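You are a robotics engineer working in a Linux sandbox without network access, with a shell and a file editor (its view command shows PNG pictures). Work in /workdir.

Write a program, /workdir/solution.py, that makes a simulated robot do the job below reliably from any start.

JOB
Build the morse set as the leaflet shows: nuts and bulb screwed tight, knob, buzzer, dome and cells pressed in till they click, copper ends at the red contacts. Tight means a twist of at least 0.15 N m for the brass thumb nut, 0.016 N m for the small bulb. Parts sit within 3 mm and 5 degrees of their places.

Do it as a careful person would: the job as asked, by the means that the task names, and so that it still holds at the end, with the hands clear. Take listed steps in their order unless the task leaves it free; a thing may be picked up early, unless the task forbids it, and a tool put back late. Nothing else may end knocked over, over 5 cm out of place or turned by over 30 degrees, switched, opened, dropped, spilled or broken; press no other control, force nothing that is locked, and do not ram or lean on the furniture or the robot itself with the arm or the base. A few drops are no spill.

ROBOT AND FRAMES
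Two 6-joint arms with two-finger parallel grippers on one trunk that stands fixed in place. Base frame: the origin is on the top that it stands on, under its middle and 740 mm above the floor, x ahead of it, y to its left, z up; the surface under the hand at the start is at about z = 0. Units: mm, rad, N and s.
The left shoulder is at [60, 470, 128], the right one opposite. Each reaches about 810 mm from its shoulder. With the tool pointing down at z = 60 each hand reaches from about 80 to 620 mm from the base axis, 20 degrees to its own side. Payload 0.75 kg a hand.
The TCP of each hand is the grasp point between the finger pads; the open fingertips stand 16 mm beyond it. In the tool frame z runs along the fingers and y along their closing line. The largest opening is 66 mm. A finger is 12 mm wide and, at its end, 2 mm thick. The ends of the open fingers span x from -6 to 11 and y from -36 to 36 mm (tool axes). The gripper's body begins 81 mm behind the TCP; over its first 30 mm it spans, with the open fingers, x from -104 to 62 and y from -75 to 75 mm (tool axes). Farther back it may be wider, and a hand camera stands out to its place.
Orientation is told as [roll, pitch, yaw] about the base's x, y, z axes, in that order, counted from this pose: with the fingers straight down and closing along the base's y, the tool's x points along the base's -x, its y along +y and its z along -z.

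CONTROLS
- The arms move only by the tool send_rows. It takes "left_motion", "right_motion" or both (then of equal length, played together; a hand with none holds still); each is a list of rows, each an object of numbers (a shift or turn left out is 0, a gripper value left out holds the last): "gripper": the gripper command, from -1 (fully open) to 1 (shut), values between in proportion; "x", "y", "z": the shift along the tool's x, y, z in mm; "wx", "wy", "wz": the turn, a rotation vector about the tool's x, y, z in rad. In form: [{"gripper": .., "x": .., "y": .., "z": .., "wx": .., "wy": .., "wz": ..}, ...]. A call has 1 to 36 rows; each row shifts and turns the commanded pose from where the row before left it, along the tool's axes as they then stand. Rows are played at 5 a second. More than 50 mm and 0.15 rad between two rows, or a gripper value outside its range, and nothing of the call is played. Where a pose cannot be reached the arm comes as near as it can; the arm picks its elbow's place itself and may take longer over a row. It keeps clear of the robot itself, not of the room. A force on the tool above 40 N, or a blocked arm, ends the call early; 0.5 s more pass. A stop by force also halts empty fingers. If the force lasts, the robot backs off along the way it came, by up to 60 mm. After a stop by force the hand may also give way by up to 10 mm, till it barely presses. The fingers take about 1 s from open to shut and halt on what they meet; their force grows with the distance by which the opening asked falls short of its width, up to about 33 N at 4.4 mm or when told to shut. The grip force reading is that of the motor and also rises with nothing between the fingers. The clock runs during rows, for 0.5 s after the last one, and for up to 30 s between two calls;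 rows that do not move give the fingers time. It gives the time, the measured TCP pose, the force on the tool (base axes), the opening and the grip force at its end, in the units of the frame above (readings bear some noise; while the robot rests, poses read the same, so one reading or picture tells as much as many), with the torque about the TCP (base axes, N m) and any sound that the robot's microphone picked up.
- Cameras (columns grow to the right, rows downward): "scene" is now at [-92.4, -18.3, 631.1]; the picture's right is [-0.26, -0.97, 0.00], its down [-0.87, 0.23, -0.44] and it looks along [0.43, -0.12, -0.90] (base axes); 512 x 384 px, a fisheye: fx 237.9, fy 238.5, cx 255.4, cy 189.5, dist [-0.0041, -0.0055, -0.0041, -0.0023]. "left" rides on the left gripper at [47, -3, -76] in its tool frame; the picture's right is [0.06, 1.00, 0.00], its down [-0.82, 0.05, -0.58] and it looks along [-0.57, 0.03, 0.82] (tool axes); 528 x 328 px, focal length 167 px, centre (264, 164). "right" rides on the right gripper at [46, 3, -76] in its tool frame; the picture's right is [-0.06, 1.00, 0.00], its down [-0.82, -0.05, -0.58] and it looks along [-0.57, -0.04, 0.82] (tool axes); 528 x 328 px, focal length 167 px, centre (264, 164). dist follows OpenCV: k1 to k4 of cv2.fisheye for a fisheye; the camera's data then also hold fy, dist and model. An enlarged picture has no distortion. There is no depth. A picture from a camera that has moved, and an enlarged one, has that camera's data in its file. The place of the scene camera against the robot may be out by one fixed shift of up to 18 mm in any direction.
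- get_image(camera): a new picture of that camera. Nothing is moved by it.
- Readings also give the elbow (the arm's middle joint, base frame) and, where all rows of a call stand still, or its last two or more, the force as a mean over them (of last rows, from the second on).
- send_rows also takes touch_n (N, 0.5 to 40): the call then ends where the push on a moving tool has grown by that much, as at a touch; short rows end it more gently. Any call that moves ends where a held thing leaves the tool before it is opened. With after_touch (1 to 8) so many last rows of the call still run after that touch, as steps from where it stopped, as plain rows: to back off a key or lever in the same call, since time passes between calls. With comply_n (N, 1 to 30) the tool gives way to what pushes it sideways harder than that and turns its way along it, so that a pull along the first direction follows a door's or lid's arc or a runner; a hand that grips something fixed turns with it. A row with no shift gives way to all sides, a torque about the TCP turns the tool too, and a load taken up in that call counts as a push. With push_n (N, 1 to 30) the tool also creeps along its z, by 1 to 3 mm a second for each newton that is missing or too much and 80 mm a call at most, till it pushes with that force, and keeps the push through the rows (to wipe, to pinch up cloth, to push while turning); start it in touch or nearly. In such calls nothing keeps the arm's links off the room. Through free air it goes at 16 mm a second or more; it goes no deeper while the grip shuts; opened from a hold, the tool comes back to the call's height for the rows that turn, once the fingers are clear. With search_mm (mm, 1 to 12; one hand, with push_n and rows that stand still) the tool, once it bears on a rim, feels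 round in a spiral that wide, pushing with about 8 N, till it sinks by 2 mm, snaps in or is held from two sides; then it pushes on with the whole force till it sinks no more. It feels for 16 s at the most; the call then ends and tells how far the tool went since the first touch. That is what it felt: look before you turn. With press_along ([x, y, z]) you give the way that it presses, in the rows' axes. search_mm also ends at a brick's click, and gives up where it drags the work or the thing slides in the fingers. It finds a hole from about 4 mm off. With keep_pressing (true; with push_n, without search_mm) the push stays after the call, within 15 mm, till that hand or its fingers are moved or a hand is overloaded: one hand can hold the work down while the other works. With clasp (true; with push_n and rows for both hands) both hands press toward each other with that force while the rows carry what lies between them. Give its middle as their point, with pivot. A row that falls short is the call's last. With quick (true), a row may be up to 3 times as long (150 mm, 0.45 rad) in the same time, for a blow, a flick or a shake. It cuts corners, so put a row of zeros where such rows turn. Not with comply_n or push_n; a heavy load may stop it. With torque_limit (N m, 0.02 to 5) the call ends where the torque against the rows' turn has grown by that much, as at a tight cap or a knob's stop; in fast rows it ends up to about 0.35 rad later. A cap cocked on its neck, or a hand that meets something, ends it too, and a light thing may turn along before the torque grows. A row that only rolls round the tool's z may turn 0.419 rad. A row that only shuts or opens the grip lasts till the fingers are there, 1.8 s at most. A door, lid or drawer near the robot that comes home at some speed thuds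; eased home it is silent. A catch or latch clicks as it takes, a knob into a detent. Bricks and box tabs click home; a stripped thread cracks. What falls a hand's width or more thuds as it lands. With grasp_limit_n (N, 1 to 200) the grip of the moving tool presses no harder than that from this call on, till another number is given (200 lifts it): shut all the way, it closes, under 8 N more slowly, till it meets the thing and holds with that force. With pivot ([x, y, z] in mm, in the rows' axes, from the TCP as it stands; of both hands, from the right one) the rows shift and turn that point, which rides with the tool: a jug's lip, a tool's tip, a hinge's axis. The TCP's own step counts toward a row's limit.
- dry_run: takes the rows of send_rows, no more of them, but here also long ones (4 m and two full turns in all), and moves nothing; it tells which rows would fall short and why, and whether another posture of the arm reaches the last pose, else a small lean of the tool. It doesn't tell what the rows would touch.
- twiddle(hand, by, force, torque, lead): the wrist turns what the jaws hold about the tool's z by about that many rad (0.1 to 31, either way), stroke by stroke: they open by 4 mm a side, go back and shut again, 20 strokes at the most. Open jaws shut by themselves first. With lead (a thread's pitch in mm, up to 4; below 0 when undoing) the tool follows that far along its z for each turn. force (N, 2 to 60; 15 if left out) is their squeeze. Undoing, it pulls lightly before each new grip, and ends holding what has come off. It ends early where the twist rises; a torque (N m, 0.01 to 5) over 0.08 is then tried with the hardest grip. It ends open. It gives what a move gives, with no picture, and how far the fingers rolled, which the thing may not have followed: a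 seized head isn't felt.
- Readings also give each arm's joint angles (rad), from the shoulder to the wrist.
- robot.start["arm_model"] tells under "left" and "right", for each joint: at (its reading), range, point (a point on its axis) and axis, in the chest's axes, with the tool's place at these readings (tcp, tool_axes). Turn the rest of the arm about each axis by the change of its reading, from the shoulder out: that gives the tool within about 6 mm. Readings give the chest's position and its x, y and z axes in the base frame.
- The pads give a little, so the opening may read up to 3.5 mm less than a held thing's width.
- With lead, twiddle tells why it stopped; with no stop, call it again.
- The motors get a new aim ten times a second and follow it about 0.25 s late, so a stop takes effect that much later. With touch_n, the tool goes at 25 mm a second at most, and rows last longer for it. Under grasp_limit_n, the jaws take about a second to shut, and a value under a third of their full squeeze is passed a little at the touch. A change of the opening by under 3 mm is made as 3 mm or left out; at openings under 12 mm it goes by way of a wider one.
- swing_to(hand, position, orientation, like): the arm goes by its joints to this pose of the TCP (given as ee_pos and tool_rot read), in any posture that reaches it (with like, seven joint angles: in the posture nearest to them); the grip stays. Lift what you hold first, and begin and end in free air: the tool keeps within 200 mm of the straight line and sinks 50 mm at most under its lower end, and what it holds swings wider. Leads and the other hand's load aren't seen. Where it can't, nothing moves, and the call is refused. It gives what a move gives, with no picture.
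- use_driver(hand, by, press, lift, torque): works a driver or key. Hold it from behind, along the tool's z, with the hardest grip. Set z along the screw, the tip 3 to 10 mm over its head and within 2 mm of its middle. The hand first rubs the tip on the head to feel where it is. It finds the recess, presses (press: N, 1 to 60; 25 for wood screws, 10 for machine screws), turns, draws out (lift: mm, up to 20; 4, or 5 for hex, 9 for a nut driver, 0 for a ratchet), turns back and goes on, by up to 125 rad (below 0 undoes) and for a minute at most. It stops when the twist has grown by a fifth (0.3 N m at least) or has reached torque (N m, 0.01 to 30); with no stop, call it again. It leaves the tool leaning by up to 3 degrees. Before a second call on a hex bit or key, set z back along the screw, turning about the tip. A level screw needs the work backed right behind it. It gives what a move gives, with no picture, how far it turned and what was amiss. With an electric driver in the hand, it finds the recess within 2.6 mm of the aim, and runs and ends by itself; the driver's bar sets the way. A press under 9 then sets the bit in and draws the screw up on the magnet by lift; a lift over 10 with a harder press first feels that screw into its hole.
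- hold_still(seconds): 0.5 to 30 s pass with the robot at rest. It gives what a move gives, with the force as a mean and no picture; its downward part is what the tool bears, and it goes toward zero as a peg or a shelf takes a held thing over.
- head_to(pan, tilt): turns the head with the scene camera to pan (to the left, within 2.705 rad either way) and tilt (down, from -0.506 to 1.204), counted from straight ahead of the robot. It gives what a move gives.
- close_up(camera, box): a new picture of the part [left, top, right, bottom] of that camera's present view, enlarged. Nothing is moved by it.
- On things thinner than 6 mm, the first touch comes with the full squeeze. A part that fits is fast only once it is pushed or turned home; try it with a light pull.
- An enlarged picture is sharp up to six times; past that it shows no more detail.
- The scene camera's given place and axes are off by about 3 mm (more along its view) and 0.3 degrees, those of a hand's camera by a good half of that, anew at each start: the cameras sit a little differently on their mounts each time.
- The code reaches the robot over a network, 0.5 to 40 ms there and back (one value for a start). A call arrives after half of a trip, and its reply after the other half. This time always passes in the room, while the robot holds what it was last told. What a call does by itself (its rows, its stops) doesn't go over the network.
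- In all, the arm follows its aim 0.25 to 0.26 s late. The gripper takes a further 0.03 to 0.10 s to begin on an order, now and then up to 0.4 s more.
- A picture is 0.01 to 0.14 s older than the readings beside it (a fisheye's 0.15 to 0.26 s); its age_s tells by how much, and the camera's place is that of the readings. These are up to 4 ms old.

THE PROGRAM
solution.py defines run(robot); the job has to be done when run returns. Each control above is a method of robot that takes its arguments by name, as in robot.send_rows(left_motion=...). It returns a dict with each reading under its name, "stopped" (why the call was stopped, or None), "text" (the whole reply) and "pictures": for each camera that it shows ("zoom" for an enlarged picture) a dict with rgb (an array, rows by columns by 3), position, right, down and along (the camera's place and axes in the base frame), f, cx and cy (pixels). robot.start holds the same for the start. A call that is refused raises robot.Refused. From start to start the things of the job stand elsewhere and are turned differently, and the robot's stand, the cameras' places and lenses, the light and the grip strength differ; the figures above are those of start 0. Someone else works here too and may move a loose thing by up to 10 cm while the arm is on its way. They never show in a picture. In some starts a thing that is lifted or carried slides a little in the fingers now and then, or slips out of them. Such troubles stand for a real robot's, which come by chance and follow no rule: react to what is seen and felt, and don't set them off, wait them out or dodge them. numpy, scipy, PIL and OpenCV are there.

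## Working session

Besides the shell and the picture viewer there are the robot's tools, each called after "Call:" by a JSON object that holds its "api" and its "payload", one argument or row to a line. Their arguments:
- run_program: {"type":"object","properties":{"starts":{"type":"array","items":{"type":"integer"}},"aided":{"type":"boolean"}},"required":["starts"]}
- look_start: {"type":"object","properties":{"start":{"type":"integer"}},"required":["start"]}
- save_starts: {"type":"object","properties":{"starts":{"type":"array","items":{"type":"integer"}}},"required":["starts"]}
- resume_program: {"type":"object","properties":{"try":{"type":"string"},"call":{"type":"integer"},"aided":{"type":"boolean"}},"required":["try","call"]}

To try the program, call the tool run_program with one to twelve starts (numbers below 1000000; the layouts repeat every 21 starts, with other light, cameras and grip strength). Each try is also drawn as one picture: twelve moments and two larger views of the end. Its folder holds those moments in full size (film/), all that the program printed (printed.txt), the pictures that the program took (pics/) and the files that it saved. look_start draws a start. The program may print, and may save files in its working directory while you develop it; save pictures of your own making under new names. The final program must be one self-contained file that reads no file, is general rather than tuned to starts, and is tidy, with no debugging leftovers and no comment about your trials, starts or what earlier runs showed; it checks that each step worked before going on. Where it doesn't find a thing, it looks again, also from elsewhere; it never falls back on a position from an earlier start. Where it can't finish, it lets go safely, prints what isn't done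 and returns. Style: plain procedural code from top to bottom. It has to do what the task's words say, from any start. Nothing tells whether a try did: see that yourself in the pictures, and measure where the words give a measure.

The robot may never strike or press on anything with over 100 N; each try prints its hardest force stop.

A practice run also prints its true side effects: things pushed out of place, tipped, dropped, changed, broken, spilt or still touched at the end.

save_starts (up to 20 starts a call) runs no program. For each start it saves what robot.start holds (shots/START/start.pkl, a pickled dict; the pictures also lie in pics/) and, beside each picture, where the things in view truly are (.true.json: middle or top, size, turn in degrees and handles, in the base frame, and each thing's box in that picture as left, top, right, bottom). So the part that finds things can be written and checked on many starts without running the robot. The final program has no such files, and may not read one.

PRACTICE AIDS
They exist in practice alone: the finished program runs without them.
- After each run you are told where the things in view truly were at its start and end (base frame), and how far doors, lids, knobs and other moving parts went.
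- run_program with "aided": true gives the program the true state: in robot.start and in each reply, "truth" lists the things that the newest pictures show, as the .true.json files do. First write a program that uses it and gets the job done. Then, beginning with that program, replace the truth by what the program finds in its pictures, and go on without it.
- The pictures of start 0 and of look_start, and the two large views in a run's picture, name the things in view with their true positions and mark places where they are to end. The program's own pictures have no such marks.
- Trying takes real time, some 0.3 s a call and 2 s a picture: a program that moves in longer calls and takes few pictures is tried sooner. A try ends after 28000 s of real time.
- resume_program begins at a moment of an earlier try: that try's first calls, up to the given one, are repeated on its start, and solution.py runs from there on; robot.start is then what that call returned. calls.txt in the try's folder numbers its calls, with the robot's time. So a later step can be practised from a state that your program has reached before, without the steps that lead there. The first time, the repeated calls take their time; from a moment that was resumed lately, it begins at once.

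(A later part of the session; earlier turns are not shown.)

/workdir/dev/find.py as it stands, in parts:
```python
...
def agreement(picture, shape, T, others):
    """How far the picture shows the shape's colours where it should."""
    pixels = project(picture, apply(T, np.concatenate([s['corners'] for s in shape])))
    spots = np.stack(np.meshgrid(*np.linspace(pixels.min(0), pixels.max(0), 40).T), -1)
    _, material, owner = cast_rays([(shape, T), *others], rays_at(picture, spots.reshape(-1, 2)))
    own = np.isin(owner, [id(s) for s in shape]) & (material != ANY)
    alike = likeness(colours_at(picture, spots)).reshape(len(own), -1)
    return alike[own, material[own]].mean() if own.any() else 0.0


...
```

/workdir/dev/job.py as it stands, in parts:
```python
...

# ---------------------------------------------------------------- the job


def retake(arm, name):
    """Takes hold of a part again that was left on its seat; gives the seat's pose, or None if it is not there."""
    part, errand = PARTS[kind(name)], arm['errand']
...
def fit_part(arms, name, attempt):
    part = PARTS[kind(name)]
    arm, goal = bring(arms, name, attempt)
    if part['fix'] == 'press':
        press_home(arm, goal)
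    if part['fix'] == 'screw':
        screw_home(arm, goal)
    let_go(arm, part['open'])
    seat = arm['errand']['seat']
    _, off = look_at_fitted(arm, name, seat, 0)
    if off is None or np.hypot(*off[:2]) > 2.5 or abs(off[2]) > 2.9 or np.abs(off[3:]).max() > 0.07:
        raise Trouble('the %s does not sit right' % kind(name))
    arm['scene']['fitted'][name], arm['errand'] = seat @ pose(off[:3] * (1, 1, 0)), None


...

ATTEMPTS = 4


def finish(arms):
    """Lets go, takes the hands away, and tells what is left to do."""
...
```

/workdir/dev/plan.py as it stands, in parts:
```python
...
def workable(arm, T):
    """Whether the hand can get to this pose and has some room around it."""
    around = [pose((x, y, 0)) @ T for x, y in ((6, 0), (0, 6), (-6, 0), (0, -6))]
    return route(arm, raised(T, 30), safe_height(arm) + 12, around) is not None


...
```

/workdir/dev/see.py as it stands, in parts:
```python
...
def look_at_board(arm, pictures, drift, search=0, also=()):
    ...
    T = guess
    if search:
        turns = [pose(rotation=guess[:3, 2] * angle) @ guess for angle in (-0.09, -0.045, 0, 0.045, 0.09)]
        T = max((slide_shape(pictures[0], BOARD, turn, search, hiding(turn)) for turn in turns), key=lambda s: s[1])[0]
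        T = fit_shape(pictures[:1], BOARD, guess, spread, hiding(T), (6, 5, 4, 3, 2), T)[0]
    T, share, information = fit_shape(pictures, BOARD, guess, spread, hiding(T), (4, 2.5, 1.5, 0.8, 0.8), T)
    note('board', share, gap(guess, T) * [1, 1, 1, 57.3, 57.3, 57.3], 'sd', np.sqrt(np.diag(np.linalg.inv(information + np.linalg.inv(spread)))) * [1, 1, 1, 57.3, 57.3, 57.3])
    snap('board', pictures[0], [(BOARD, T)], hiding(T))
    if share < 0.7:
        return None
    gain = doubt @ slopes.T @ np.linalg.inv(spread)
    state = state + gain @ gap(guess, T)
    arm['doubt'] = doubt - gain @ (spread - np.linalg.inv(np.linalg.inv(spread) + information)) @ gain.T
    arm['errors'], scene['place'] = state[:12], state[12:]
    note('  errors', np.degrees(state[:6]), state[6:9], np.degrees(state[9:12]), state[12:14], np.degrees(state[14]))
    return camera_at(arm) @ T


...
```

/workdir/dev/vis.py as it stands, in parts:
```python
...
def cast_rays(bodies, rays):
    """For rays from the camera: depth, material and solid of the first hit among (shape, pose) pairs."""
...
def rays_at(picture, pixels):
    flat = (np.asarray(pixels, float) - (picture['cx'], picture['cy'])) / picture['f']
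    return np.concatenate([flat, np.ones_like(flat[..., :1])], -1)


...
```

```bash
cd /workdir; python - <<'E'
import re
def sub(f,a,b,n=1):
    s=open(f).read(); assert a in s,(f,a); open(f,'w').write(s.replace(a,b,n))
sub('dev/see.py',"    if share < 0.7:\n        return None","    if share < 0.55:\n        return None")
sub('dev/find.py','''    """How far the picture shows the shape's colours where it should."""''','''    """How far the picture shows the shape's colours where it should, and where nothing else explains them."""''')
sub('dev/find.py','''    _, material, owner = cast_rays([(shape, T), *others], rays_at(picture, spots.reshape(-1, 2)))
''','''    rays = rays_at(picture, spots.reshape(-1, 2))
    (_, material, owner), behind = cast_rays([(shape, T), *others], rays), cast_rays(others, rays)[1]
''')
sub('dev/find.py',"    return alike[own, material[own]].mean() if own.any() else 0.0","    return (alike[own, material[own]] * (material != behind)[own]).mean() if own.any() else 0.0")
sub('dev/plan.py',"((6, 0), (0, 6), (-6, 0), (0, -6))","((10, 0), (0, 10), (-10, 0), (0, -10))")
sub('dev/job.py',"ATTEMPTS = 4\n\n\n","")
sub('dev/job.py',"# ---------------------------------------------------------------- the job\n\n","# ---------------------------------------------------------------- the job\n\nATTEMPTS = 5\n\n")
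sub('dev/job.py',"np.hypot(*off[:2]) > 2.5 or abs(off[2]) > 2.9","np.hypot(*off[:2]) > 2.9 or abs(off[2]) > 2.9")
E
python dev/build.py dev; cat dev/build.py; cat tmp/sum.sh; ls runs/043_start0
```

```text
1545 lines
"""python dev/build.py [dev]: writes /workdir/solution.py from the modules (dev: keeps logging)."""
import re, sys
dev = 'dev' in sys.argv[1:]
HEAD = open('/workdir/dev/head.txt').read()
out = []
for name in 'vis shapes arm see find plan job'.split():
    text = open('/workdir/dev/%s.py' % name).read()
    text = re.sub(r'^from (vis|shapes|arm|see|find|plan) import \*\n', '', text, flags=re.M)
    if not dev:
        text = re.sub(r'^# DEV\n.*?^# END\n?', '', text, flags=re.M | re.S)
        text = re.sub(r'^.*# DEV\n', '', text, flags=re.M)
        text = re.sub(r'^ *(note|snap|trace)\(.*\n', '', text, flags=re.M)
        text = text.replace('Refused as refusal:\n        return', 'Refused:\n        return')
    out.append(text.strip('\n'))
text = HEAD + '\n\n\n'.join(out) + '\n'
compile(text, 'solution.py', 'exec')
open('/workdir/solution.py', 'w').write(text)
print(len(text.split('\n')), 'lines')
#!/bin/bash
# sum.sh RUN: one block per start with steps, plans and troubles
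for d in /workdir/runs/$1*; do echo "== $(basename $d) $(wc -l < $d/calls.txt) calls"; grep "^PLAN.*relay\|^TROUBLE\|REFUSED\|refused" $d/log.txt | cut -c1-${2:-200}; done
calls.txt
film
film.png
leads.txt
log.txt
pics
printed.txt
snap
solution.py
spacer.pkl
strip.pkl
```

Call:
{"api": "run_program", "payload": {
  "starts": [2,3,5,6,7,8,9,10,11,12]
}}

```text
start 2: the program ran to its end; ended at 1037 s after 636 calls; force stops 0; side effects: none; picture: runs/044_start2/film.png
truly, at the start (base frame, mm): morse board middle [159.0, -10.0, 20.0], turned -89.0 degrees; spacer block middle [231.0, 191.0, 10.0], turned 1.0 degrees; brass strip middle [162.0, 265.0, 21.0], turned 1.0 degrees; brass thumb nut middle [151.0, 189.0, 11.0], turned 91.0 degrees; brass thumb nut middle [105.0, 188.0, 11.0], turned 91.0 degrees; round cell middle [227.0, -235.0, 17.0], turned -92.0 degrees; round cell middle [224.0, -305.0, 17.0], turned 88.0 degrees; key knob middle [60.0, 188.0, 15.0], turned 91.0 degrees; buzzer middle [152.0, -227.0, 14.0], turned 88.0 degrees; lamp dome middle [149.0, -307.0, 23.0], turned 88.0 degrees; morse set leaflet middle [435.0, -4.0, 133.0], turned -90.0 degrees; buzzer parts tray middle [176.0, -268.0, 7.0], turned -92.0 degrees; key parts tray middle [163.0, 225.0, 10.0], turned -89.0 degrees; tape measure middle [650.0, -530.0, 33.0], turned -70.0 degrees
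truly, at the end (base frame, mm): morse board middle [153.0, -3.0, 20.0], turned -92.0 degrees; spacer block middle [101.0, 66.0, 24.0], turned -92.0 degrees; brass strip middle [98.0, 3.0, 35.0], turned -92.0 degrees; brass thumb nut middle [101.0, 94.0, 39.0], turned 172.0 degrees; brass thumb nut middle [100.0, 39.0, 39.0], turned 169.0 degrees; round cell middle [227.0, -234.0, 17.0], turned -92.0 degrees; round cell middle [225.0, -304.0, 17.0], turned 88.0 degrees; key knob middle [95.0, -87.0, 42.0], turned 90.0 degrees; buzzer middle [192.0, -32.0, 28.0], turned 86.0 degrees; small bulb middle [191.0, -96.0, 37.0], turned 129.0 degrees; lamp dome middle [191.0, -96.0, 41.0], turned 76.0 degrees; orange t-shirt middle [289.0, 547.0, 31.0], its own corners (two of the hem, then the upper outer ends) [[321.0, 558.0, 9.0], [295.0, 565.0, 1.0], [231.0, 633.0, 1.0], [316.0, 447.0, 2.0]], the middle of its top edge [245.0, 530.0, 2.0], 21% lying open; buzzer parts tray middle [176.0, -267.0, 7.0], turned -92.0 degrees; key parts tray middle [163.0, 225.0, 10.0], turned -89.0 degrees; tape measure middle [650.0, -530.0, 33.0], turned -70.0 degrees; magnifying glass middle [630.0, 560.0, 9.0], turned -65.0 degrees
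cell 1: the cell is not in the fingers
cell 1: the cell is not in the fingers
cell 1: the cell is not in the fingers
cell 1: the cell is not in the fingers
cell 1: the cell is not in the fingers
Not done: cell 1, cell 2

start 3: the program ran to its end; ended at 961 s after 632 calls; force stops 0; side effects: none; picture: runs/044_start3/film.png
truly, at the start (base frame, mm): morse board middle [158.0, -11.0, 20.0], turned -85.0 degrees; spacer block middle [236.0, 201.0, 10.0], turned 1.0 degrees; brass strip middle [167.0, 275.0, 21.0], turned 1.0 degrees; brass thumb nut middle [156.0, 199.0, 11.0], turned 91.0 degrees; brass thumb nut middle [110.0, 198.0, 11.0], turned 91.0 degrees; round cell middle [227.0, -265.0, 17.0], turned -95.0 degrees; round cell middle [220.0, -335.0, 17.0], turned 85.0 degrees; key knob middle [65.0, 197.0, 15.0], turned 91.0 degrees; buzzer middle [152.0, -253.0, 14.0], turned 85.0 degrees; lamp dome middle [145.0, -333.0, 23.0], turned 85.0 degrees; morse set leaflet middle [448.0, -119.0, 133.0], turned -80.0 degrees; buzzer parts tray middle [174.0, -295.0, 7.0], turned -95.0 degrees; key parts tray middle [167.0, 235.0, 10.0], turned -89.0 degrees; tape measure middle [650.0, -530.0, 33.0], turned -70.0 degrees
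truly, at the end (base frame, mm): morse board middle [154.0, -2.0, 20.0], turned -89.0 degrees; spacer block middle [98.0, 65.0, 24.0], turned -89.0 degrees; brass strip middle [99.0, 2.0, 35.0], turned -90.0 degrees; brass thumb nut middle [98.0, 92.0, 39.0], turned 167.0 degrees; brass thumb nut middle [98.0, 37.0, 39.0], turned 169.0 degrees; round cell middle [188.0, 90.0, 34.0], turned -89.0 degrees; round cell middle [221.0, -334.0, 17.0], turned 85.0 degrees; key knob middle [99.0, -88.0, 42.0], turned 90.0 degrees; buzzer middle [194.0, -29.0, 28.0], turned 85.0 degrees; small bulb middle [195.0, -93.0, 37.0], turned 127.0 degrees; lamp dome middle [195.0, -93.0, 41.0], turned 24.0 degrees; orange t-shirt middle [289.0, 547.0, 31.0], its own corners (two of the hem, then the upper outer ends) [[321.0, 558.0, 9.0], [295.0, 565.0, 1.0], [231.0, 633.0, 1.0], [316.0, 447.0, 2.0]], the middle of its top edge [245.0, 530.0, 2.0], 21% lying open; buzzer parts tray middle [174.0, -295.0, 7.0], turned -95.0 degrees; key parts tray middle [167.0, 235.0, 10.0], turned -89.0 degrees; morse set leaflet middle [448.0, -119.0, 133.0], turned -80.0 degrees; tape measure middle [650.0, -530.0, 33.0], turned -70.0 degrees
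cell 2: the cell is not in the fingers
cell 2: the board is not in sight
cell 2: the board is not in sight
cell 2: the board is not in sight
cell 2: the board is not in sight
Not done: cell 2

start 5: the program ran to its end; ended at 1028 s after 668 calls; force stops 0; side effects: none; picture: runs/044_start5/film.png
truly, at the start (base frame, mm): morse board middle [179.0, -48.0, 20.0], turned -84.0 degrees; spacer block middle [237.0, 202.0, 10.0], turned 3.0 degrees; brass strip middle [165.0, 273.0, 21.0], turned 3.0 degrees; brass thumb nut middle [157.0, 197.0, 11.0], turned 93.0 degrees; brass thumb nut middle [111.0, 194.0, 11.0], turned 93.0 degrees; round cell middle [224.0, -258.0, 17.0], turned -93.0 degrees; round cell middle [220.0, -328.0, 17.0], turned 87.0 degrees; key knob middle [66.0, 192.0, 15.0], turned 93.0 degrees; buzzer middle [149.0, -249.0, 14.0], turned 87.0 degrees; lamp dome middle [145.0, -329.0, 23.0], turned 87.0 degrees; orange t-shirt middle [289.0, 547.0, 31.0], its own corners (two of the hem, then the upper outer ends) [[321.0, 558.0, 9.0], [295.0, 565.0, 1.0], [231.0, 633.0, 1.0], [316.0, 447.0, 2.0]], the middle of its top edge [245.0, 530.0, 2.0], 21% lying open; magnifying glass middle [630.0, 560.0, 9.0], turned -65.0 degrees; morse set leaflet middle [422.0, -126.0, 133.0], turned -87.0 degrees; buzzer parts tray middle [172.0, -290.0, 7.0], turned -93.0 degrees; key parts tray middle [167.0, 233.0, 10.0], turned -87.0 degrees
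truly, at the end (base frame, mm): morse board middle [173.0, -44.0, 20.0], turned -87.0 degrees; spacer block middle [116.0, 20.0, 24.0], turned -87.0 degrees; brass strip middle [118.0, -42.0, 35.0], turned -88.0 degrees; brass thumb nut middle [114.0, 48.0, 39.0], turned 171.0 degrees; brass thumb nut middle [116.0, -7.0, 39.0], turned 169.0 degrees; round cell middle [204.0, 50.0, 34.0], turned -87.0 degrees; round cell middle [220.0, -327.0, 17.0], turned 87.0 degrees; key knob middle [122.0, -132.0, 42.0], turned 92.0 degrees; buzzer middle [215.0, -70.0, 28.0], turned 86.0 degrees; lamp dome middle [218.0, -134.0, 41.0], turned 87.0 degrees; orange t-shirt middle [289.0, 547.0, 31.0], its own corners (two of the hem, then the upper outer ends) [[321.0, 558.0, 9.0], [295.0, 565.0, 1.0], [231.0, 633.0, 1.0], [316.0, 447.0, 2.0]], the middle of its top edge [245.0, 530.0, 2.0], 21% lying open; buzzer parts tray middle [172.0, -290.0, 7.0], turned -93.0 degrees; key parts tray middle [167.0, 233.0, 10.0], turned -87.0 degrees; morse set leaflet middle [422.0, -126.0, 133.0], turned -87.0 degrees; tape measure middle [650.0, -530.0, 33.0], turned -70.0 degrees; magnifying glass middle [630.0, 560.0, 9.0], turned -65.0 degrees
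cell 2: the cell is not in the fingers
cell 2: the board is not in sight
cell 2: the board is not in sight
cell 2: the board is not in sight
cell 2: the board is not in sight
Not done: cell 2

start 6: the program ran to its end; ended at 957 s after 646 calls; force stops 0; side effects: none; picture: runs/044_start6/film.png
truly, at the start (base frame, mm): morse board middle [180.0, -16.0, 20.0], turned -83.0 degrees; spacer block middle [241.0, 189.0, 10.0], turned -2.0 degrees; brass strip middle [175.0, 266.0, 21.0], turned -2.0 degrees; brass thumb nut middle [161.0, 190.0, 11.0], turned 88.0 degrees; brass thumb nut middle [115.0, 191.0, 11.0], turned 88.0 degrees; round cell middle [225.0, -240.0, 17.0], turned -97.0 degrees; round cell middle [217.0, -310.0, 17.0], turned 83.0 degrees; key knob middle [70.0, 192.0, 15.0], turned 88.0 degrees; buzzer middle [151.0, -227.0, 14.0], turned 83.0 degrees; lamp dome middle [142.0, -306.0, 23.0], turned 83.0 degrees; morse set leaflet middle [452.0, 26.0, 133.0], turned -98.0 degrees; key parts tray middle [174.0, 226.0, 10.0], turned -92.0 degrees; buzzer parts tray middle [171.0, -269.0, 7.0], turned -97.0 degrees; felt disc middle [518.0, -337.0, 680.0], turned 90.0 degrees
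truly, at the end (base frame, mm): morse board middle [174.0, -2.0, 20.0], turned -88.0 degrees; spacer block middle [116.0, 62.0, 24.0], turned -88.0 degrees; brass strip middle [119.0, 0.0, 35.0], turned -88.0 degrees; brass thumb nut middle [115.0, 91.0, 39.0], turned 147.0 degrees; brass thumb nut middle [117.0, 36.0, 39.0], turned 148.0 degrees; round cell middle [225.0, -239.0, 17.0], turned -96.0 degrees; round cell middle [217.0, -309.0, 17.0], turned 84.0 degrees; key knob middle [122.0, -90.0, 42.0], turned 89.0 degrees; buzzer middle [215.0, -29.0, 28.0], turned 84.0 degrees; small bulb middle [217.0, -93.0, 37.0], turned 144.0 degrees; lamp dome middle [217.0, -93.0, 41.0], turned 82.0 degrees; orange t-shirt middle [289.0, 547.0, 31.0], its own corners (two of the hem, then the upper outer ends) [[321.0, 558.0, 9.0], [295.0, 565.0, 1.0], [231.0, 633.0, 1.0], [316.0, 447.0, 2.0]], the middle of its top edge [245.0, 530.0, 2.0], 21% lying open; buzzer parts tray middle [171.0, -269.0, 7.0], turned -96.0 degrees; key parts tray middle [174.0, 226.0, 10.0], turned -92.0 degrees; magnifying glass middle [630.0, 560.0, 9.0], turned -65.0 degrees; tape measure middle [650.0, -530.0, 33.0], turned -70.0 degrees
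cell 1: the cell is not in the fingers
cell 1: the board is not in sight
cell 1: the board is not in sight
cell 1: the board is not in sight
cell 1: the board is not in sight
Not done: cell 1, cell 2

start 7: the program ran to its end; ended at 1108 s after 697 calls; force stops 0; side effects: none; picture: runs/044_start7/film.png
truly, at the start (base frame, mm): morse board middle [182.0, -27.0, 20.0], turned -84.0 degrees; spacer block middle [241.0, 198.0, 10.0], turned 1.0 degrees; brass strip middle [171.0, 271.0, 21.0], turned 1.0 degrees; brass thumb nut middle [161.0, 195.0, 11.0], turned 91.0 degrees; brass thumb nut middle [115.0, 194.0, 11.0], turned 91.0 degrees; round cell middle [219.0, -256.0, 17.0], turned -87.0 degrees; round cell middle [223.0, -326.0, 17.0], turned 93.0 degrees; key knob middle [70.0, 193.0, 15.0], turned 91.0 degrees; buzzer middle [144.0, -255.0, 14.0], turned 93.0 degrees; lamp dome middle [148.0, -335.0, 23.0], turned 93.0 degrees; morse set leaflet middle [427.0, -142.0, 133.0], turned -98.0 degrees; key parts tray middle [172.0, 231.0, 10.0], turned -89.0 degrees; buzzer parts tray middle [171.0, -293.0, 7.0], turned -87.0 degrees; tape measure middle [650.0, -530.0, 33.0], turned -70.0 degrees; offcut bin middle [620.0, -680.0, 63.0], turned -90.0 degrees
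truly, at the end (base frame, mm): morse board middle [175.0, -16.0, 20.0], turned -88.0 degrees; spacer block middle [116.0, 49.0, 24.0], turned -88.0 degrees; brass strip middle [119.0, -14.0, 35.0], turned -89.0 degrees; brass thumb nut middle [116.0, 76.0, 39.0], turned 168.0 degrees; brass thumb nut middle [118.0, 21.0, 39.0], turned 167.0 degrees; round cell middle [219.0, -256.0, 17.0], turned -87.0 degrees; round cell middle [223.0, -326.0, 17.0], turned 93.0 degrees; key knob middle [121.0, -104.0, 42.0], turned 51.0 degrees; buzzer middle [216.0, -43.0, 28.0], turned 96.0 degrees; small bulb middle [219.0, -107.0, 37.0], turned 154.0 degrees; lamp dome middle [219.0, -107.0, 41.0], turned 33.0 degrees; orange t-shirt middle [289.0, 547.0, 31.0], its own corners (two of the hem, then the upper outer ends) [[321.0, 558.0, 9.0], [295.0, 565.0, 1.0], [231.0, 633.0, 1.0], [316.0, 447.0, 2.0]], the middle of its top edge [245.0, 530.0, 2.0], 21% lying open; buzzer parts tray middle [171.0, -293.0, 7.0], turned -87.0 degrees; key parts tray middle [172.0, 231.0, 10.0], turned -89.0 degrees; morse set leaflet middle [427.0, -142.0, 133.0], turned -98.0 degrees; tape measure middle [650.0, -530.0, 33.0], turned -70.0 degrees
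knob: the knob is not where it was
knob: the knob does not sit right
dome: the arm could not get there
cell 1: the cell is not in the fingers
cell 1: the cell is not in the fingers
cell 1: the cell is not in the fingers
cell 1: the cell is not in the fingers
cell 1: the cell is not in the fingers
Not done: cell 1, cell 2

start 8: the program ran to its end; ended at 677 s after 425 calls; force stops 0; side effects: morse knob is still touched; picture: runs/044_start8/film.png
truly, at the start (base frame, mm): morse board middle [154.0, -42.0, 20.0], turned -87.0 degrees; spacer block middle [233.0, 190.0, 10.0], turned 0.0 degrees; brass strip middle [165.0, 265.0, 21.0], turned 0.0 degrees; brass thumb nut middle [153.0, 189.0, 11.0], turned 90.0 degrees; brass thumb nut middle [107.0, 189.0, 11.0], turned 90.0 degrees; round cell middle [222.0, -242.0, 17.0], turned -90.0 degrees; round cell middle [222.0, -312.0, 17.0], turned 90.0 degrees; key knob middle [62.0, 189.0, 15.0], turned 90.0 degrees; buzzer middle [147.0, -237.0, 14.0], turned 90.0 degrees; lamp dome middle [147.0, -317.0, 23.0], turned 90.0 degrees; morse set leaflet middle [437.0, -130.0, 133.0], turned -95.0 degrees; orange t-shirt middle [289.0, 547.0, 31.0], its own corners (two of the hem, then the upper outer ends) [[321.0, 558.0, 9.0], [295.0, 565.0, 1.0], [231.0, 633.0, 1.0], [316.0, 447.0, 2.0]], the middle of its top edge [245.0, 530.0, 2.0], 21% lying open; buzzer parts tray middle [172.0, -277.0, 7.0], turned -90.0 degrees; magnifying glass middle [630.0, 560.0, 9.0], turned -65.0 degrees; key parts tray middle [165.0, 225.0, 10.0], turned -90.0 degrees
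truly, at the end (base frame, mm): morse board middle [148.0, -31.0, 20.0], turned -91.0 degrees; spacer block middle [94.0, 38.0, 24.0], turned -91.0 degrees; brass strip middle [93.0, -24.0, 35.0], turned -91.0 degrees; brass thumb nut middle [95.0, 65.0, 39.0], turned 167.0 degrees; brass thumb nut middle [94.0, 10.0, 39.0], turned 168.0 degrees; round cell middle [222.0, -242.0, 17.0], turned -90.0 degrees; round cell middle [222.0, -312.0, 17.0], turned 90.0 degrees; key knob middle [92.0, -115.0, 43.0], turned 90.0 degrees; buzzer middle [147.0, -237.0, 14.0], turned 90.0 degrees; small bulb middle [102.0, -276.0, 19.0], turned 90.0 degrees; lamp dome middle [147.0, -317.0, 23.0], turned 90.0 degrees; buzzer parts tray middle [172.0, -277.0, 7.0], turned -90.0 degrees; morse set leaflet middle [437.0, -130.0, 133.0], turned -95.0 degrees; key parts tray middle [165.0, 225.0, 10.0], turned -90.0 degrees; tape measure middle [650.0, -530.0, 33.0], turned -70.0 degrees; offcut bin middle [620.0, -680.0, 63.0], turned -90.0 degrees
knob: the board is not where it was
knob: there is no way there
knob: there is no way there
knob: there is no way there
knob: there is no way there
The hands are not parked: there is no way there
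Not done: knob, buzzer, bulb, dome, cell 1, cell 2

start 9: the program ran to its end; ended at 1688 s after 1118 calls; force stops 0; side effects: none; picture: runs/044_start9/film.png
truly, at the start (base frame, mm): morse board middle [150.0, -55.0, 20.0], turned -89.0 degrees; spacer block middle [233.0, 190.0, 10.0], turned 0.0 degrees; brass strip middle [165.0, 265.0, 21.0], turned 0.0 degrees; brass thumb nut middle [153.0, 189.0, 11.0], turned 90.0 degrees; brass thumb nut middle [107.0, 189.0, 11.0], turned 90.0 degrees; round cell middle [216.0, -253.0, 17.0], turned -85.0 degrees; round cell middle [222.0, -322.0, 17.0], turned 95.0 degrees; key knob middle [62.0, 189.0, 15.0], turned 90.0 degrees; buzzer middle [141.0, -254.0, 14.0], turned 95.0 degrees; lamp dome middle [148.0, -334.0, 23.0], turned 95.0 degrees; orange t-shirt middle [289.0, 547.0, 31.0], its own corners (two of the hem, then the upper outer ends) [[321.0, 558.0, 9.0], [295.0, 565.0, 1.0], [231.0, 633.0, 1.0], [316.0, 447.0, 2.0]], the middle of its top edge [245.0, 530.0, 2.0], 21% lying open; buzzer parts tray middle [169.0, -292.0, 7.0], turned -85.0 degrees; magnifying glass middle [630.0, 560.0, 9.0], turned -65.0 degrees; morse set leaflet middle [418.0, -120.0, 133.0], turned -89.0 degrees; key parts tray middle [165.0, 225.0, 10.0], turned -90.0 degrees; tape measure middle [650.0, -530.0, 33.0], turned -70.0 degrees
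truly, at the end (base frame, mm): morse board middle [147.0, -49.0, 20.0], turned -90.0 degrees; spacer block middle [92.0, 19.0, 24.0], turned -90.0 degrees; brass strip middle [93.0, -43.0, 35.0], turned -90.0 degrees; brass thumb nut middle [92.0, 46.0, 39.0], turned 168.0 degrees; brass thumb nut middle [92.0, -9.0, 39.0], turned 137.0 degrees; round cell middle [182.0, 43.0, 34.0], turned -90.0 degrees; round cell middle [182.0, -15.0, 34.0], turned -90.0 degrees; key knob middle [92.0, -133.0, 42.0], turned 4.0 degrees; buzzer middle [187.0, -77.0, 28.0], turned 38.0 degrees; lamp dome middle [187.0, -141.0, 41.0], turned 40.0 degrees; orange t-shirt middle [289.0, 547.0, 31.0], its own corners (two of the hem, then the upper outer ends) [[321.0, 558.0, 9.0], [295.0, 565.0, 1.0], [231.0, 633.0, 1.0], [316.0, 447.0, 2.0]], the middle of its top edge [245.0, 530.0, 2.0], 21% lying open; buzzer parts tray middle [169.0, -292.0, 7.0], turned -85.0 degrees; key parts tray middle [165.0, 225.0, 10.0], turned -90.0 degrees; tape measure middle [650.0, -530.0, 33.0], turned -70.0 degrees; morse set leaflet middle [418.0, -120.0, 133.0], turned -89.0 degrees; magnifying glass middle [630.0, 560.0, 9.0], turned -65.0 degrees
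spacer: no hand can bring the spacer to its place
spacer: no hand can bring the spacer to its place
nut 2: stopped in row 9 (left hand): the held thing left the tool; the commanded pose is now the measured one
knob: the fingers do not get down around the knob
buzzer: the buzzer is not where it was
dome: the fingers do not get down around the dome
cell 1: the cell is not in the fingers
cell 1: the cell is not in the fingers
cell 1: the cell is not in the fingers
The morse set is built.

start 10: the program ran to its end; ended at 1133 s after 740 calls; force stops 0; side effects: none; picture: runs/044_start10/film.png
truly, at the start (base frame, mm): morse board middle [180.0, -28.0, 20.0], turned -73.0 degrees; spacer block middle [240.0, 198.0, 10.0], turned -1.0 degrees; brass strip middle [174.0, 274.0, 21.0], turned -1.0 degrees; brass thumb nut middle [160.0, 198.0, 11.0], turned 89.0 degrees; brass thumb nut middle [114.0, 199.0, 11.0], turned 89.0 degrees; round cell middle [218.0, -265.0, 17.0], turned -91.0 degrees; round cell middle [217.0, -335.0, 17.0], turned 89.0 degrees; key knob middle [69.0, 200.0, 15.0], turned 89.0 degrees; buzzer middle [143.0, -259.0, 14.0], turned 89.0 degrees; lamp dome middle [142.0, -339.0, 23.0], turned 89.0 degrees; morse set leaflet middle [448.0, 65.0, 133.0], turned -88.0 degrees; buzzer parts tray middle [167.0, -300.0, 7.0], turned -91.0 degrees; key parts tray middle [173.0, 234.0, 10.0], turned -91.0 degrees; tape measure middle [650.0, -530.0, 33.0], turned -70.0 degrees; felt disc middle [518.0, -337.0, 680.0], turned 90.0 degrees
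truly, at the end (base frame, mm): morse board middle [175.0, -23.0, 20.0], turned -77.0 degrees; spacer block middle [106.0, 29.0, 24.0], turned -77.0 degrees; brass strip middle [120.0, -31.0, 35.0], turned -78.0 degrees; brass thumb nut middle [99.0, 57.0, 39.0], turned 148.0 degrees; brass thumb nut middle [112.0, 3.0, 39.0], turned 150.0 degrees; round cell middle [188.0, 74.0, 34.0], turned -77.0 degrees; round cell middle [201.0, 18.0, 34.0], turned -77.0 degrees; key knob middle [139.0, -119.0, 42.0], turned 88.0 degrees; buzzer middle [220.0, -41.0, 28.0], turned 88.0 degrees; lamp dome middle [235.0, -104.0, 41.0], turned 59.0 degrees; orange t-shirt middle [289.0, 547.0, 31.0], its own corners (two of the hem, then the upper outer ends) [[321.0, 558.0, 9.0], [295.0, 565.0, 1.0], [231.0, 633.0, 1.0], [316.0, 447.0, 2.0]], the middle of its top edge [245.0, 530.0, 2.0], 21% lying open; buzzer parts tray middle [167.0, -300.0, 7.0], turned -91.0 degrees; key parts tray middle [173.0, 234.0, 10.0], turned -91.0 degrees; tape measure middle [650.0, -530.0, 33.0], turned -70.0 degrees; offcut bin middle [620.0, -680.0, 63.0], turned -90.0 degrees; magnifying glass middle [630.0, 560.0, 9.0], turned -65.0 degrees
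nut 1: the nut does not sit right
nut 1: the nut does not sit right
The morse set is built.

start 11: the program ran to its end; ended at 1369 s after 912 calls; force stops 0; side effects: none; picture: runs/044_start11/film.png
truly, at the start (base frame, mm): morse board middle [173.0, -27.0, 20.0], turned -86.0 degrees; spacer block middle [233.0, 190.0, 10.0], turned 0.0 degrees; brass strip middle [165.0, 265.0, 21.0], turned 0.0 degrees; brass thumb nut middle [153.0, 189.0, 11.0], turned 90.0 degrees; brass thumb nut middle [107.0, 189.0, 11.0], turned 90.0 degrees; round cell middle [222.0, -245.0, 17.0], turned -93.0 degrees; round cell middle [218.0, -315.0, 17.0], turned 87.0 degrees; key knob middle [62.0, 189.0, 15.0], turned 90.0 degrees; buzzer middle [147.0, -237.0, 14.0], turned 87.0 degrees; small bulb middle [100.0, -275.0, 19.0], turned 87.0 degrees; lamp dome middle [143.0, -317.0, 23.0], turned 87.0 degrees; orange t-shirt middle [289.0, 547.0, 31.0], its own corners (two of the hem, then the upper outer ends) [[321.0, 558.0, 9.0], [295.0, 565.0, 1.0], [231.0, 633.0, 1.0], [316.0, 447.0, 2.0]], the middle of its top edge [245.0, 530.0, 2.0], 21% lying open; magnifying glass middle [630.0, 560.0, 9.0], turned -65.0 degrees; buzzer parts tray middle [170.0, -278.0, 7.0], turned -93.0 degrees; key parts tray middle [165.0, 225.0, 10.0], turned -90.0 degrees; felt disc middle [518.0, -337.0, 680.0], turned 90.0 degrees
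truly, at the end (base frame, mm): morse board middle [167.0, -24.0, 20.0], turned -86.0 degrees; spacer block middle [107.0, 39.0, 24.0], turned -87.0 degrees; brass strip middle [111.0, -23.0, 35.0], turned -88.0 degrees; brass thumb nut middle [106.0, 67.0, 39.0], turned 170.0 degrees; brass thumb nut middle [110.0, 12.0, 39.0], turned 167.0 degrees; round cell middle [222.0, -246.0, 17.0], turned -93.0 degrees; round cell middle [218.0, -316.0, 17.0], turned 87.0 degrees; key knob middle [114.0, -113.0, 42.0], turned -90.0 degrees; buzzer middle [209.0, -50.0, 28.0], turned 86.0 degrees; lamp dome middle [213.0, -114.0, 41.0], turned 57.0 degrees; orange t-shirt middle [289.0, 547.0, 31.0], its own corners (two of the hem, then the upper outer ends) [[321.0, 558.0, 9.0], [295.0, 565.0, 1.0], [231.0, 633.0, 1.0], [316.0, 447.0, 2.0]], the middle of its top edge [245.0, 530.0, 2.0], 21% lying open; buzzer parts tray middle [170.0, -279.0, 7.0], turned -93.0 degrees; key parts tray middle [165.0, 225.0, 10.0], turned -90.0 degrees; magnifying glass middle [630.0, 560.0, 9.0], turned -65.0 degrees; tape measure middle [650.0, -530.0, 33.0], turned -70.0 degrees; offcut bin middle [620.0, -680.0, 63.0], turned -90.0 degrees
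knob: the knob does not go on
knob: the knob does not go on
knob: the knob does not go on
cell 1: the cell is not in the fingers
cell 1: the cell is not in the fingers
cell 1: the cell is not in the fingers
cell 1: the cell is not in the fingers
cell 1: the cell is not in the fingers
Not done: cell 1, cell 2

start 12: the program ran to its end; ended at 1047 s after 665 calls; force stops 0; side effects: none; picture: runs/044_start12/film.png
truly, at the start (base frame, mm): morse board middle [170.0, -7.0, 20.0], turned -94.0 degrees; spacer block middle [233.0, 190.0, 10.0], turned 0.0 degrees; brass strip middle [165.0, 265.0, 21.0], turned 0.0 degrees; brass thumb nut middle [153.0, 189.0, 11.0], turned 90.0 degrees; brass thumb nut middle [107.0, 189.0, 11.0], turned 90.0 degrees; round cell middle [224.0, -256.0, 17.0], turned -93.0 degrees; round cell middle [220.0, -326.0, 17.0], turned 87.0 degrees; key knob middle [62.0, 189.0, 15.0], turned 90.0 degrees; buzzer middle [150.0, -247.0, 14.0], turned 87.0 degrees; lamp dome middle [145.0, -327.0, 23.0], turned 87.0 degrees; morse set leaflet middle [440.0, 36.0, 133.0], turned -95.0 degrees; buzzer parts tray middle [172.0, -288.0, 7.0], turned -93.0 degrees; key parts tray middle [165.0, 225.0, 10.0], turned -90.0 degrees
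truly, at the end (base frame, mm): morse board middle [168.0, -1.0, 20.0], turned -95.0 degrees; spacer block middle [120.0, 70.0, 24.0], turned 85.0 degrees; brass strip middle [113.0, 8.0, 35.0], turned -96.0 degrees; brass thumb nut middle [122.0, 98.0, 39.0], turned 153.0 degrees; brass thumb nut middle [117.0, 44.0, 39.0], turned 170.0 degrees; round cell middle [211.0, 87.0, 34.0], turned -95.0 degrees; round cell middle [220.0, -325.0, 17.0], turned 86.0 degrees; key knob middle [104.0, -81.0, 42.0], turned 90.0 degrees; buzzer middle [205.0, -33.0, 28.0], turned 87.0 degrees; lamp dome middle [199.0, -97.0, 41.0], turned 27.0 degrees; orange t-shirt middle [289.0, 547.0, 31.0], its own corners (two of the hem, then the upper outer ends) [[321.0, 558.0, 9.0], [295.0, 565.0, 1.0], [231.0, 633.0, 1.0], [316.0, 447.0, 2.0]], the middle of its top edge [245.0, 530.0, 2.0], 21% lying open; buzzer parts tray middle [172.0, -288.0, 7.0], turned -93.0 degrees; key parts tray middle [165.0, 225.0, 10.0], turned -90.0 degrees; magnifying glass middle [630.0, 560.0, 9.0], turned -65.0 degrees; tape measure middle [650.0, -530.0, 33.0], turned -70.0 degrees; offcut bin middle [620.0, -680.0, 63.0], turned -90.0 degrees
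dome: the fingers do not get down around the dome
cell 2: the board is not where it was
cell 2: the board is not in sight
cell 2: the board is not in sight
cell 2: the board is not in sight
cell 2: the board is not in sight
Not done: cell 2
```

```bash
cd /workdir; for s in 2 3 5 6 7 9 11; do grep -B2 "cell is not in" runs/044_start$s/log.txt | grep -v TROUBLE | grep "w " | cut -c1-150 | head -4; done; grep -h "grasp_limit_n" runs/044_start{9,10,12}/log.txt | tail -30 | cut -c1-130 | grep -v "w 1[0-9]\.\|w 2[0189]\." | tail; grep -h "scene board" runs/044_start{3,5,6,12}/log.txt
```

```text
   #528 r send_rows 2  t 872.9 [227.41, -237.23, 26.59] w 42.0 F [-1.2, -1.7, -1.3]
   #529 r send_rows 3 {'grasp_limit_n': 200} t 874.2 [227.4, -237.23, 26.69] w 32.6 F [-0.6, -1.0, -0.8]
   #553 r send_rows 2  t 910.3 [226.85, -238.03, 25.61] w 41.7 F [2.3, 3.9, -1.1]
   #554 r send_rows 3 {'grasp_limit_n': 200} t 911.6 [227.04, -237.63, 25.69] w 32.6 F [3.4, 4.7, 0.1]
   #594 r send_rows 2  t 919.6 [222.96, -334.53, 26.81] w 41.6 F [-4.4, -2.8, -3.3]
   #595 r send_rows 3 {'grasp_limit_n': 200} t 920.9 [223.13, -334.5, 26.82] w 32.6 F [0.2, -0.4, 1.1]
   #630 r send_rows 2  t 985.2 [214.88, -326.51, 26.86] w 41.6 F [-0.6, -1.4, -3.5]
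   #631 r send_rows 3 {'grasp_limit_n': 200} t 986.5 [214.68, -326.81, 26.97] w 32.6 F [-2.1, -2.0, -0.5]
   #609 r send_rows 2  t 921.0 [234.13, -236.46, 26.76] w 41.7 F [-0.1, 0.0, -1.7]
   #610 r send_rows 3 {'grasp_limit_n': 200} t 922.3 [234.02, -236.46, 26.86] w 32.7 F [0.1, -0.6, 1.0]
   #592 r send_rows 2  t 952.1 [221.13, -256.75, 26.54] w 41.8 F [-1.0, -2.0, -2.6]
   #593 r send_rows 3 {'grasp_limit_n': 200} t 953.5 [221.12, -256.75, 26.54] w 32.6 F [0.1, 1.8, 0.6]
   #616 r send_rows 2  t 987.7 [220.73, -256.45, 26.33] w 41.6 F [0.2, 1.0, -2.5]
   #617 r send_rows 3 {'grasp_limit_n': 200} t 989.2 [220.83, -256.55, 26.43] w 32.6 F [0.4, 1.1, 0.3]
   #986 r send_rows 2  t 1485.5 [214.4, -247.68, 25.96] w 41.9 F [-0.5, 0.7, -2.5]
   #987 r send_rows 3 {'grasp_limit_n': 200} t 1486.8 [214.2, -247.56, 25.98] w 32.7 F [1.7, 3.8, 0.3]
   #1010 r send_rows 2  t 1520.0 [214.22, -247.65, 25.79] w 41.6 F [0.3, -1.2, -3.6]
   #1011 r send_rows 3 {'grasp_limit_n': 200} t 1521.3 [214.12, -247.55, 25.89] w 32.7 F [0.4, 0.9, -0.5]
   #783 r send_rows 2  t 1192.1 [233.1, -240.18, 25.38] w 41.8 F [0.2, 0.0, -2.5]
   #784 r send_rows 3 {'grasp_limit_n': 200} t 1193.4 [232.91, -239.97, 25.48] w 32.6 F [-0.6, -1.7, 0.2]
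   #813 r send_rows 2  t 1232.4 [234.51, -239.78, 25.48] w 41.5 F [3.7, 5.0, -1.7]
   #814 r send_rows 3 {'grasp_limit_n': 200} t 1233.7 [234.51, -239.88, 25.48] w 32.6 F [0.4, 1.8, -0.7]
   #222 l send_rows 3 {'grasp_limit_n': 200} t 359.9 [112.99, 50.13, 54.69] w 24.1 F [-0.1, -2.8, -0.3]
   #274 l send_rows 3 {'grasp_limit_n': 200} t 425.9 [113.17, 49.94, 54.55] w 24.1 F [0.6, -3.8, 0.0]
   #318 l send_rows 3 {'grasp_limit_n': 200} t 475.4 [128.49, 200.39, 27.25] w 24.1 F [0.7, -0.7, -1.0]
   #681 r send_rows 3 {'grasp_limit_n': 200} t 1032.1 [212.83, -260.94, 30.7] w 24.4 F [1.4, 2.7, -0.5]
   #711 r send_rows 3 {'grasp_limit_n': 200} t 1080.5 [214.92, -331.42, 30.48] w 24.4 F [1.8, 0.9, 0.3]
   #99 l send_rows 3 {'grasp_limit_n': 200} t 163.8 [143.51, 189.39, 27.01] w 24.1 F [1.3, -0.6, 0.4]
   #217 l send_rows 3 {'grasp_limit_n': 200} t 345.9 [97.96, 187.81, 27.32] w 24.1 F [-1.5, 3.5, 0.2]
   #546 r send_rows 3 {'grasp_limit_n': 200} t 868.2 [234.42, -252.66, 29.7] w 24.5 F [-1.1, -0.3, -0.1]
   #581 l send_rows 3 {'grasp_limit_n': 200} t 920.2 [144.55, -12.27, 44.64] w 24.5 F [-0.3, -2.6, 0.7]
   #614 r send_rows 3 {'grasp_limit_n': 200} t 972.7 [232.61, -323.65, 30.58] w 24.5 F [-0.9, 0.5, 0.2]
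scene board 0.883 [153.31, -13.39, 7.74] -84.536
scene board 0.497 [149.7, -4.75, 7.2] -88.816
scene board 0.494 [149.72, -4.74, 7.16] -88.824
scene board 0.494 [149.68, -4.75, 7.24] -88.826
scene board 0.497 [149.69, -4.74, 7.21] -88.821
scene board 0.872 [175.98, -44.37, 6.1] -84.361
scene board 0.477 [170.79, -40.13, 5.74] -87.012
scene board 0.48 [170.92, -40.11, 5.51] -87.035
scene board 0.475 [170.81, -40.13, 5.71] -87.014
scene board 0.471 [170.83, -40.13, 5.65] -87.012
scene board 0.85 [183.35, -12.27, 11.96] -82.87
scene board 0.007 [173.23, -430.12, -10.62] 84.809
scene board 0.007 [173.34, -430.23, -10.97] 84.836
scene board 0.008 [23.94, 352.03, 0.55] -91.278
scene board 0.008 [21.61, 351.83, -1.22] -89.517
scene board 0.858 [168.88, -1.54, 15.0] -93.942
scene board 0.606 [166.32, 3.84, 14.37] -95.084
scene board 0.009 [8.05, 356.04, -3.07] -89.421
scene board 0.009 [168.23, -433.77, -6.5] 80.004
scene board 0.01 [162.24, -438.04, 1.19] 84.479
scene board 0.009 [3.79, 374.79, -9.33] -78.587
```

```bash
cd /workdir; for s in 6 12 3; do grep "snap.*scene" runs/044_start$s/log.txt | tail -1; done; cat tmp/mont.py; n6=$(grep "snap.*scene" runs/044_start6/log.txt | tail -1 | awk '{printf "%03d",$2}');  n12=$(grep "snap.*scene" runs/044_start12/log.txt | tail -1 | awk '{printf "%03d",$2}'); n3=$(grep "snap.*scene" runs/044_start3/log.txt | tail -1 | awk '{printf "%03d",$2}'); python tmp/mont.py 2 0.7 runs/044_start6/snap/$n6.jpg runs/044_start12/snap/$n12.jpg runs/044_start3/snap/$n3.jpg runs/044_start3/snap/002.jpg
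```

```text
      snap 196 scene
      snap 212 scene
      snap 202 scene
import sys
from PIL import Image
def mont(files,out,cols=2,scale=1.0):
    ims=[Image.open(f).convert('RGB') if isinstance(f,str) else Image.fromarray(f) for f in files]
    ims=[i.resize((int(i.width*scale),int(i.height*scale)),Image.LANCZOS) if scale!=1 else i for i in ims]
    w=max(i.width for i in ims);h=max(i.height for i in ims)
    rows=(len(ims)+cols-1)//cols
    W=Image.new('RGB',(w*cols,h*rows))
    for i,im in enumerate(ims): W.paste(im,((i%cols)*w,(i//cols)*h))
    W.save(out)
if __name__=='__main__':
    mont(sys.argv[3:],'/workdir/tmp/a.png',int(sys.argv[1]),float(sys.argv[2]))
```

View /workdir/tmp/a.png

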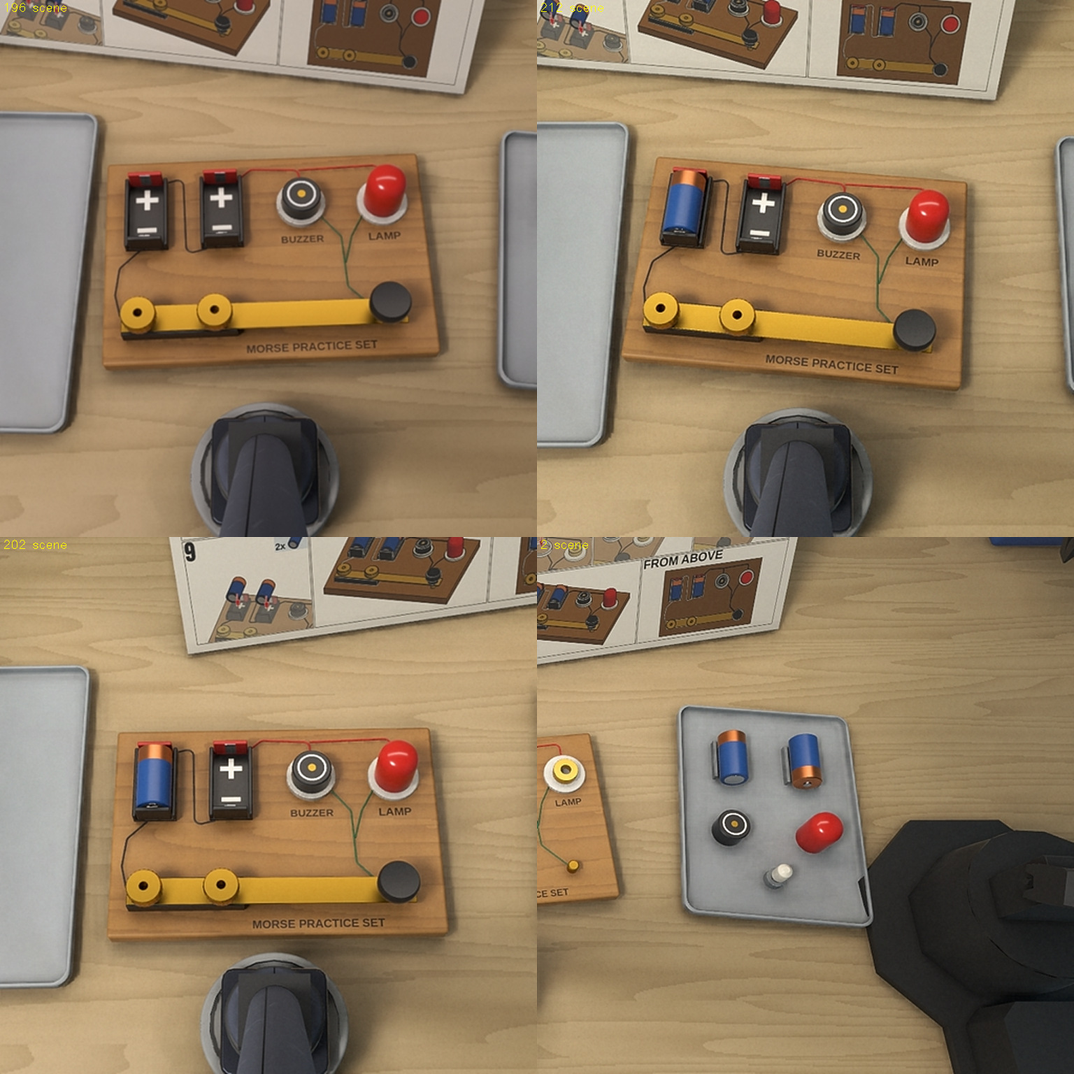

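```bash
cd /workdir; cat tmp/lg.sh; grep -B14 -A22 -m1 "TROUBLE" runs/044_start8/log.txt | grep -v "errors" | cut -c1-230; echo; grep -B9 -A1 "TROUBLE cell 2 the board is not where" runs/044_start12/log.txt | cut -c1-200
```

```text
#!/bin/bash
# lg.sh RUN FROM_PATTERN [N]: compact log
f=$(ls -d /workdir/runs/$1*|head -1)/log.txt
sed -n "/$2/,\$p" $f | grep -v "snap\|  errors\|swing_to" | sed 's/ sd \[.*//; s/send_rows //; s/, /,/g' | cut -c1-150 | head -${3:-150}
board 0.791 [0.58, -0.38, 0.3, 0.06, 0.05, -0.02] sd [0.08, 0.17, 0.21, 0.14, 0.1, 0.1]
      snap 124 board
knob 0.927 [-0.06, 0.04, 0.1, -0.0, -0.03, -0.0] sd [0.12, 0.09, 0.17, 0.3, 0.39, 0.3]
      snap 125 knob
  held [3.21, 0.15, 25.4] [0.05, -5.25, 0.08]
  off seat [0.63, 0.7, 15.73, 0.03, -0.27, -0.17]
   #410 l send_rows 14  t 664.4 [102.88, -111.95, 66.88] w 28.5 F [-2.5, 22.3, -2.7]
  error [0.22, -0.28, 7.76]
   #411 l send_rows 11  t 667.2 [103.05, -111.39, 76.36] w 28.5 F [1.2, -13.9, 0.0]
board 0.533 [0.28, -1.14, -0.44, -0.07, -0.05, -0.47] sd [0.1, 0.23, 0.38, 0.15, 0.15, 0.12]
      snap 126 board
board 0.523 [0.31, -1.3, -0.28, -0.03, -0.04, -0.57] sd [0.1, 0.25, 0.39, 0.16, 0.16, 0.13]
      snap 127 board
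TROUBLE knob the board is not where it was call 413
   #414 l swing_to 0  t 668.5 [102.92, -110.73, 65.63] w 28.5 F [3.0, -26.3, 0.0]
   #415 r swing_to 0  t 669.2 [289.76, -480.27, 230.28] w 43.8 F [4.0, -0.7, 3.8]
   #416 l swing_to 0  t 670.0 [102.82, -111.09, 64.49] w 28.5 F [1.8, -17.4, 1.0]
TROUBLE knob there is no way there call 416
   #417 l swing_to 0  t 670.8 [103.01, -111.14, 63.09] w 28.5 F [0.6, 2.7, -3.5]
   #418 r swing_to 0  t 671.5 [289.66, -480.27, 230.08] w 43.8 F [-1.0, -0.1, -1.1]
   #419 l swing_to 0  t 672.2 [102.92, -111.23, 61.32] w 28.5 F [1.1, -19.6, 1.7]
TROUBLE knob there is no way there call 419
   #420 l swing_to 0  t 673.0 [102.91, -111.18, 58.74] w 28.5 F [1.7, -21.1, 0.7]
   #421 l swing_to 0  t 673.7 [102.8, -111.3, 57.39] w 28.5 F [2.7, -24.1, 3.7]
TROUBLE knob there is no way there call 421
   #422 l swing_to 0  t 674.5 [102.79, -111.48, 57.15] w 28.5 F [2.7, -22.8, 5.5]
   #423 l swing_to 0  t 675.2 [102.69, -111.49, 57.25] w 28.5 F [2.8, -22.6, 4.3]
TROUBLE knob there is no way there call 423
   #424 l swing_to 0  t 676.0 [102.69, -111.49, 57.25] w 28.5 F [2.3, -20.4, 4.5]
   #425 l swing_to 0  t 676.8 [102.69, -111.49, 57.35] w 28.5 F [2.1, -19.4, 3.3]

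   #614 r send_rows 3 {'grasp_limit_n': 200} t 972.7 [232.61, -323.65, 30.58] w 24.5 F [-0.9, 0.5, 0.2]
   #615 r send_rows 23  t 977.9 [232.65, -323.35, 103.21] w 24.5 F [-1.8, -1.4, -1.1]
   #616 r swing_to 0  t 978.6 [232.56, -323.45, 103.21] w 24.5 F [-0.7, -1.1, -4.2]
   #618 r send_rows 36  t 986.4 [191.31, 15.53, 101.2] w 24.5 F [-3.4, -14.0, -3.2]
   #619 r send_rows 14  t 989.7 [190.94, 28.33, 77.38] w 24.5 F [-1.5, -8.6, -4.0]
board 0.249 [-2.61, 0.79, -0.16, -0.01, 0.1, 0.55] sd [0.11, 0.14, 0.27, 0.17, 0.16, 0.11]
      snap 199 board
board 0.265 [1.23, 7.56, -0.18, -0.0, 0.09, 5.52] sd [0.08, 0.11, 0.21, 0.17, 0.12, 0.06]
      snap 200 board
TROUBLE cell 2 the board is not where it was call 621
   #622 l swing_to 0  t 991.2 [290.31, 480.16, 230.1] w 41.5 F [1.9, 0.5, 2.2]
```

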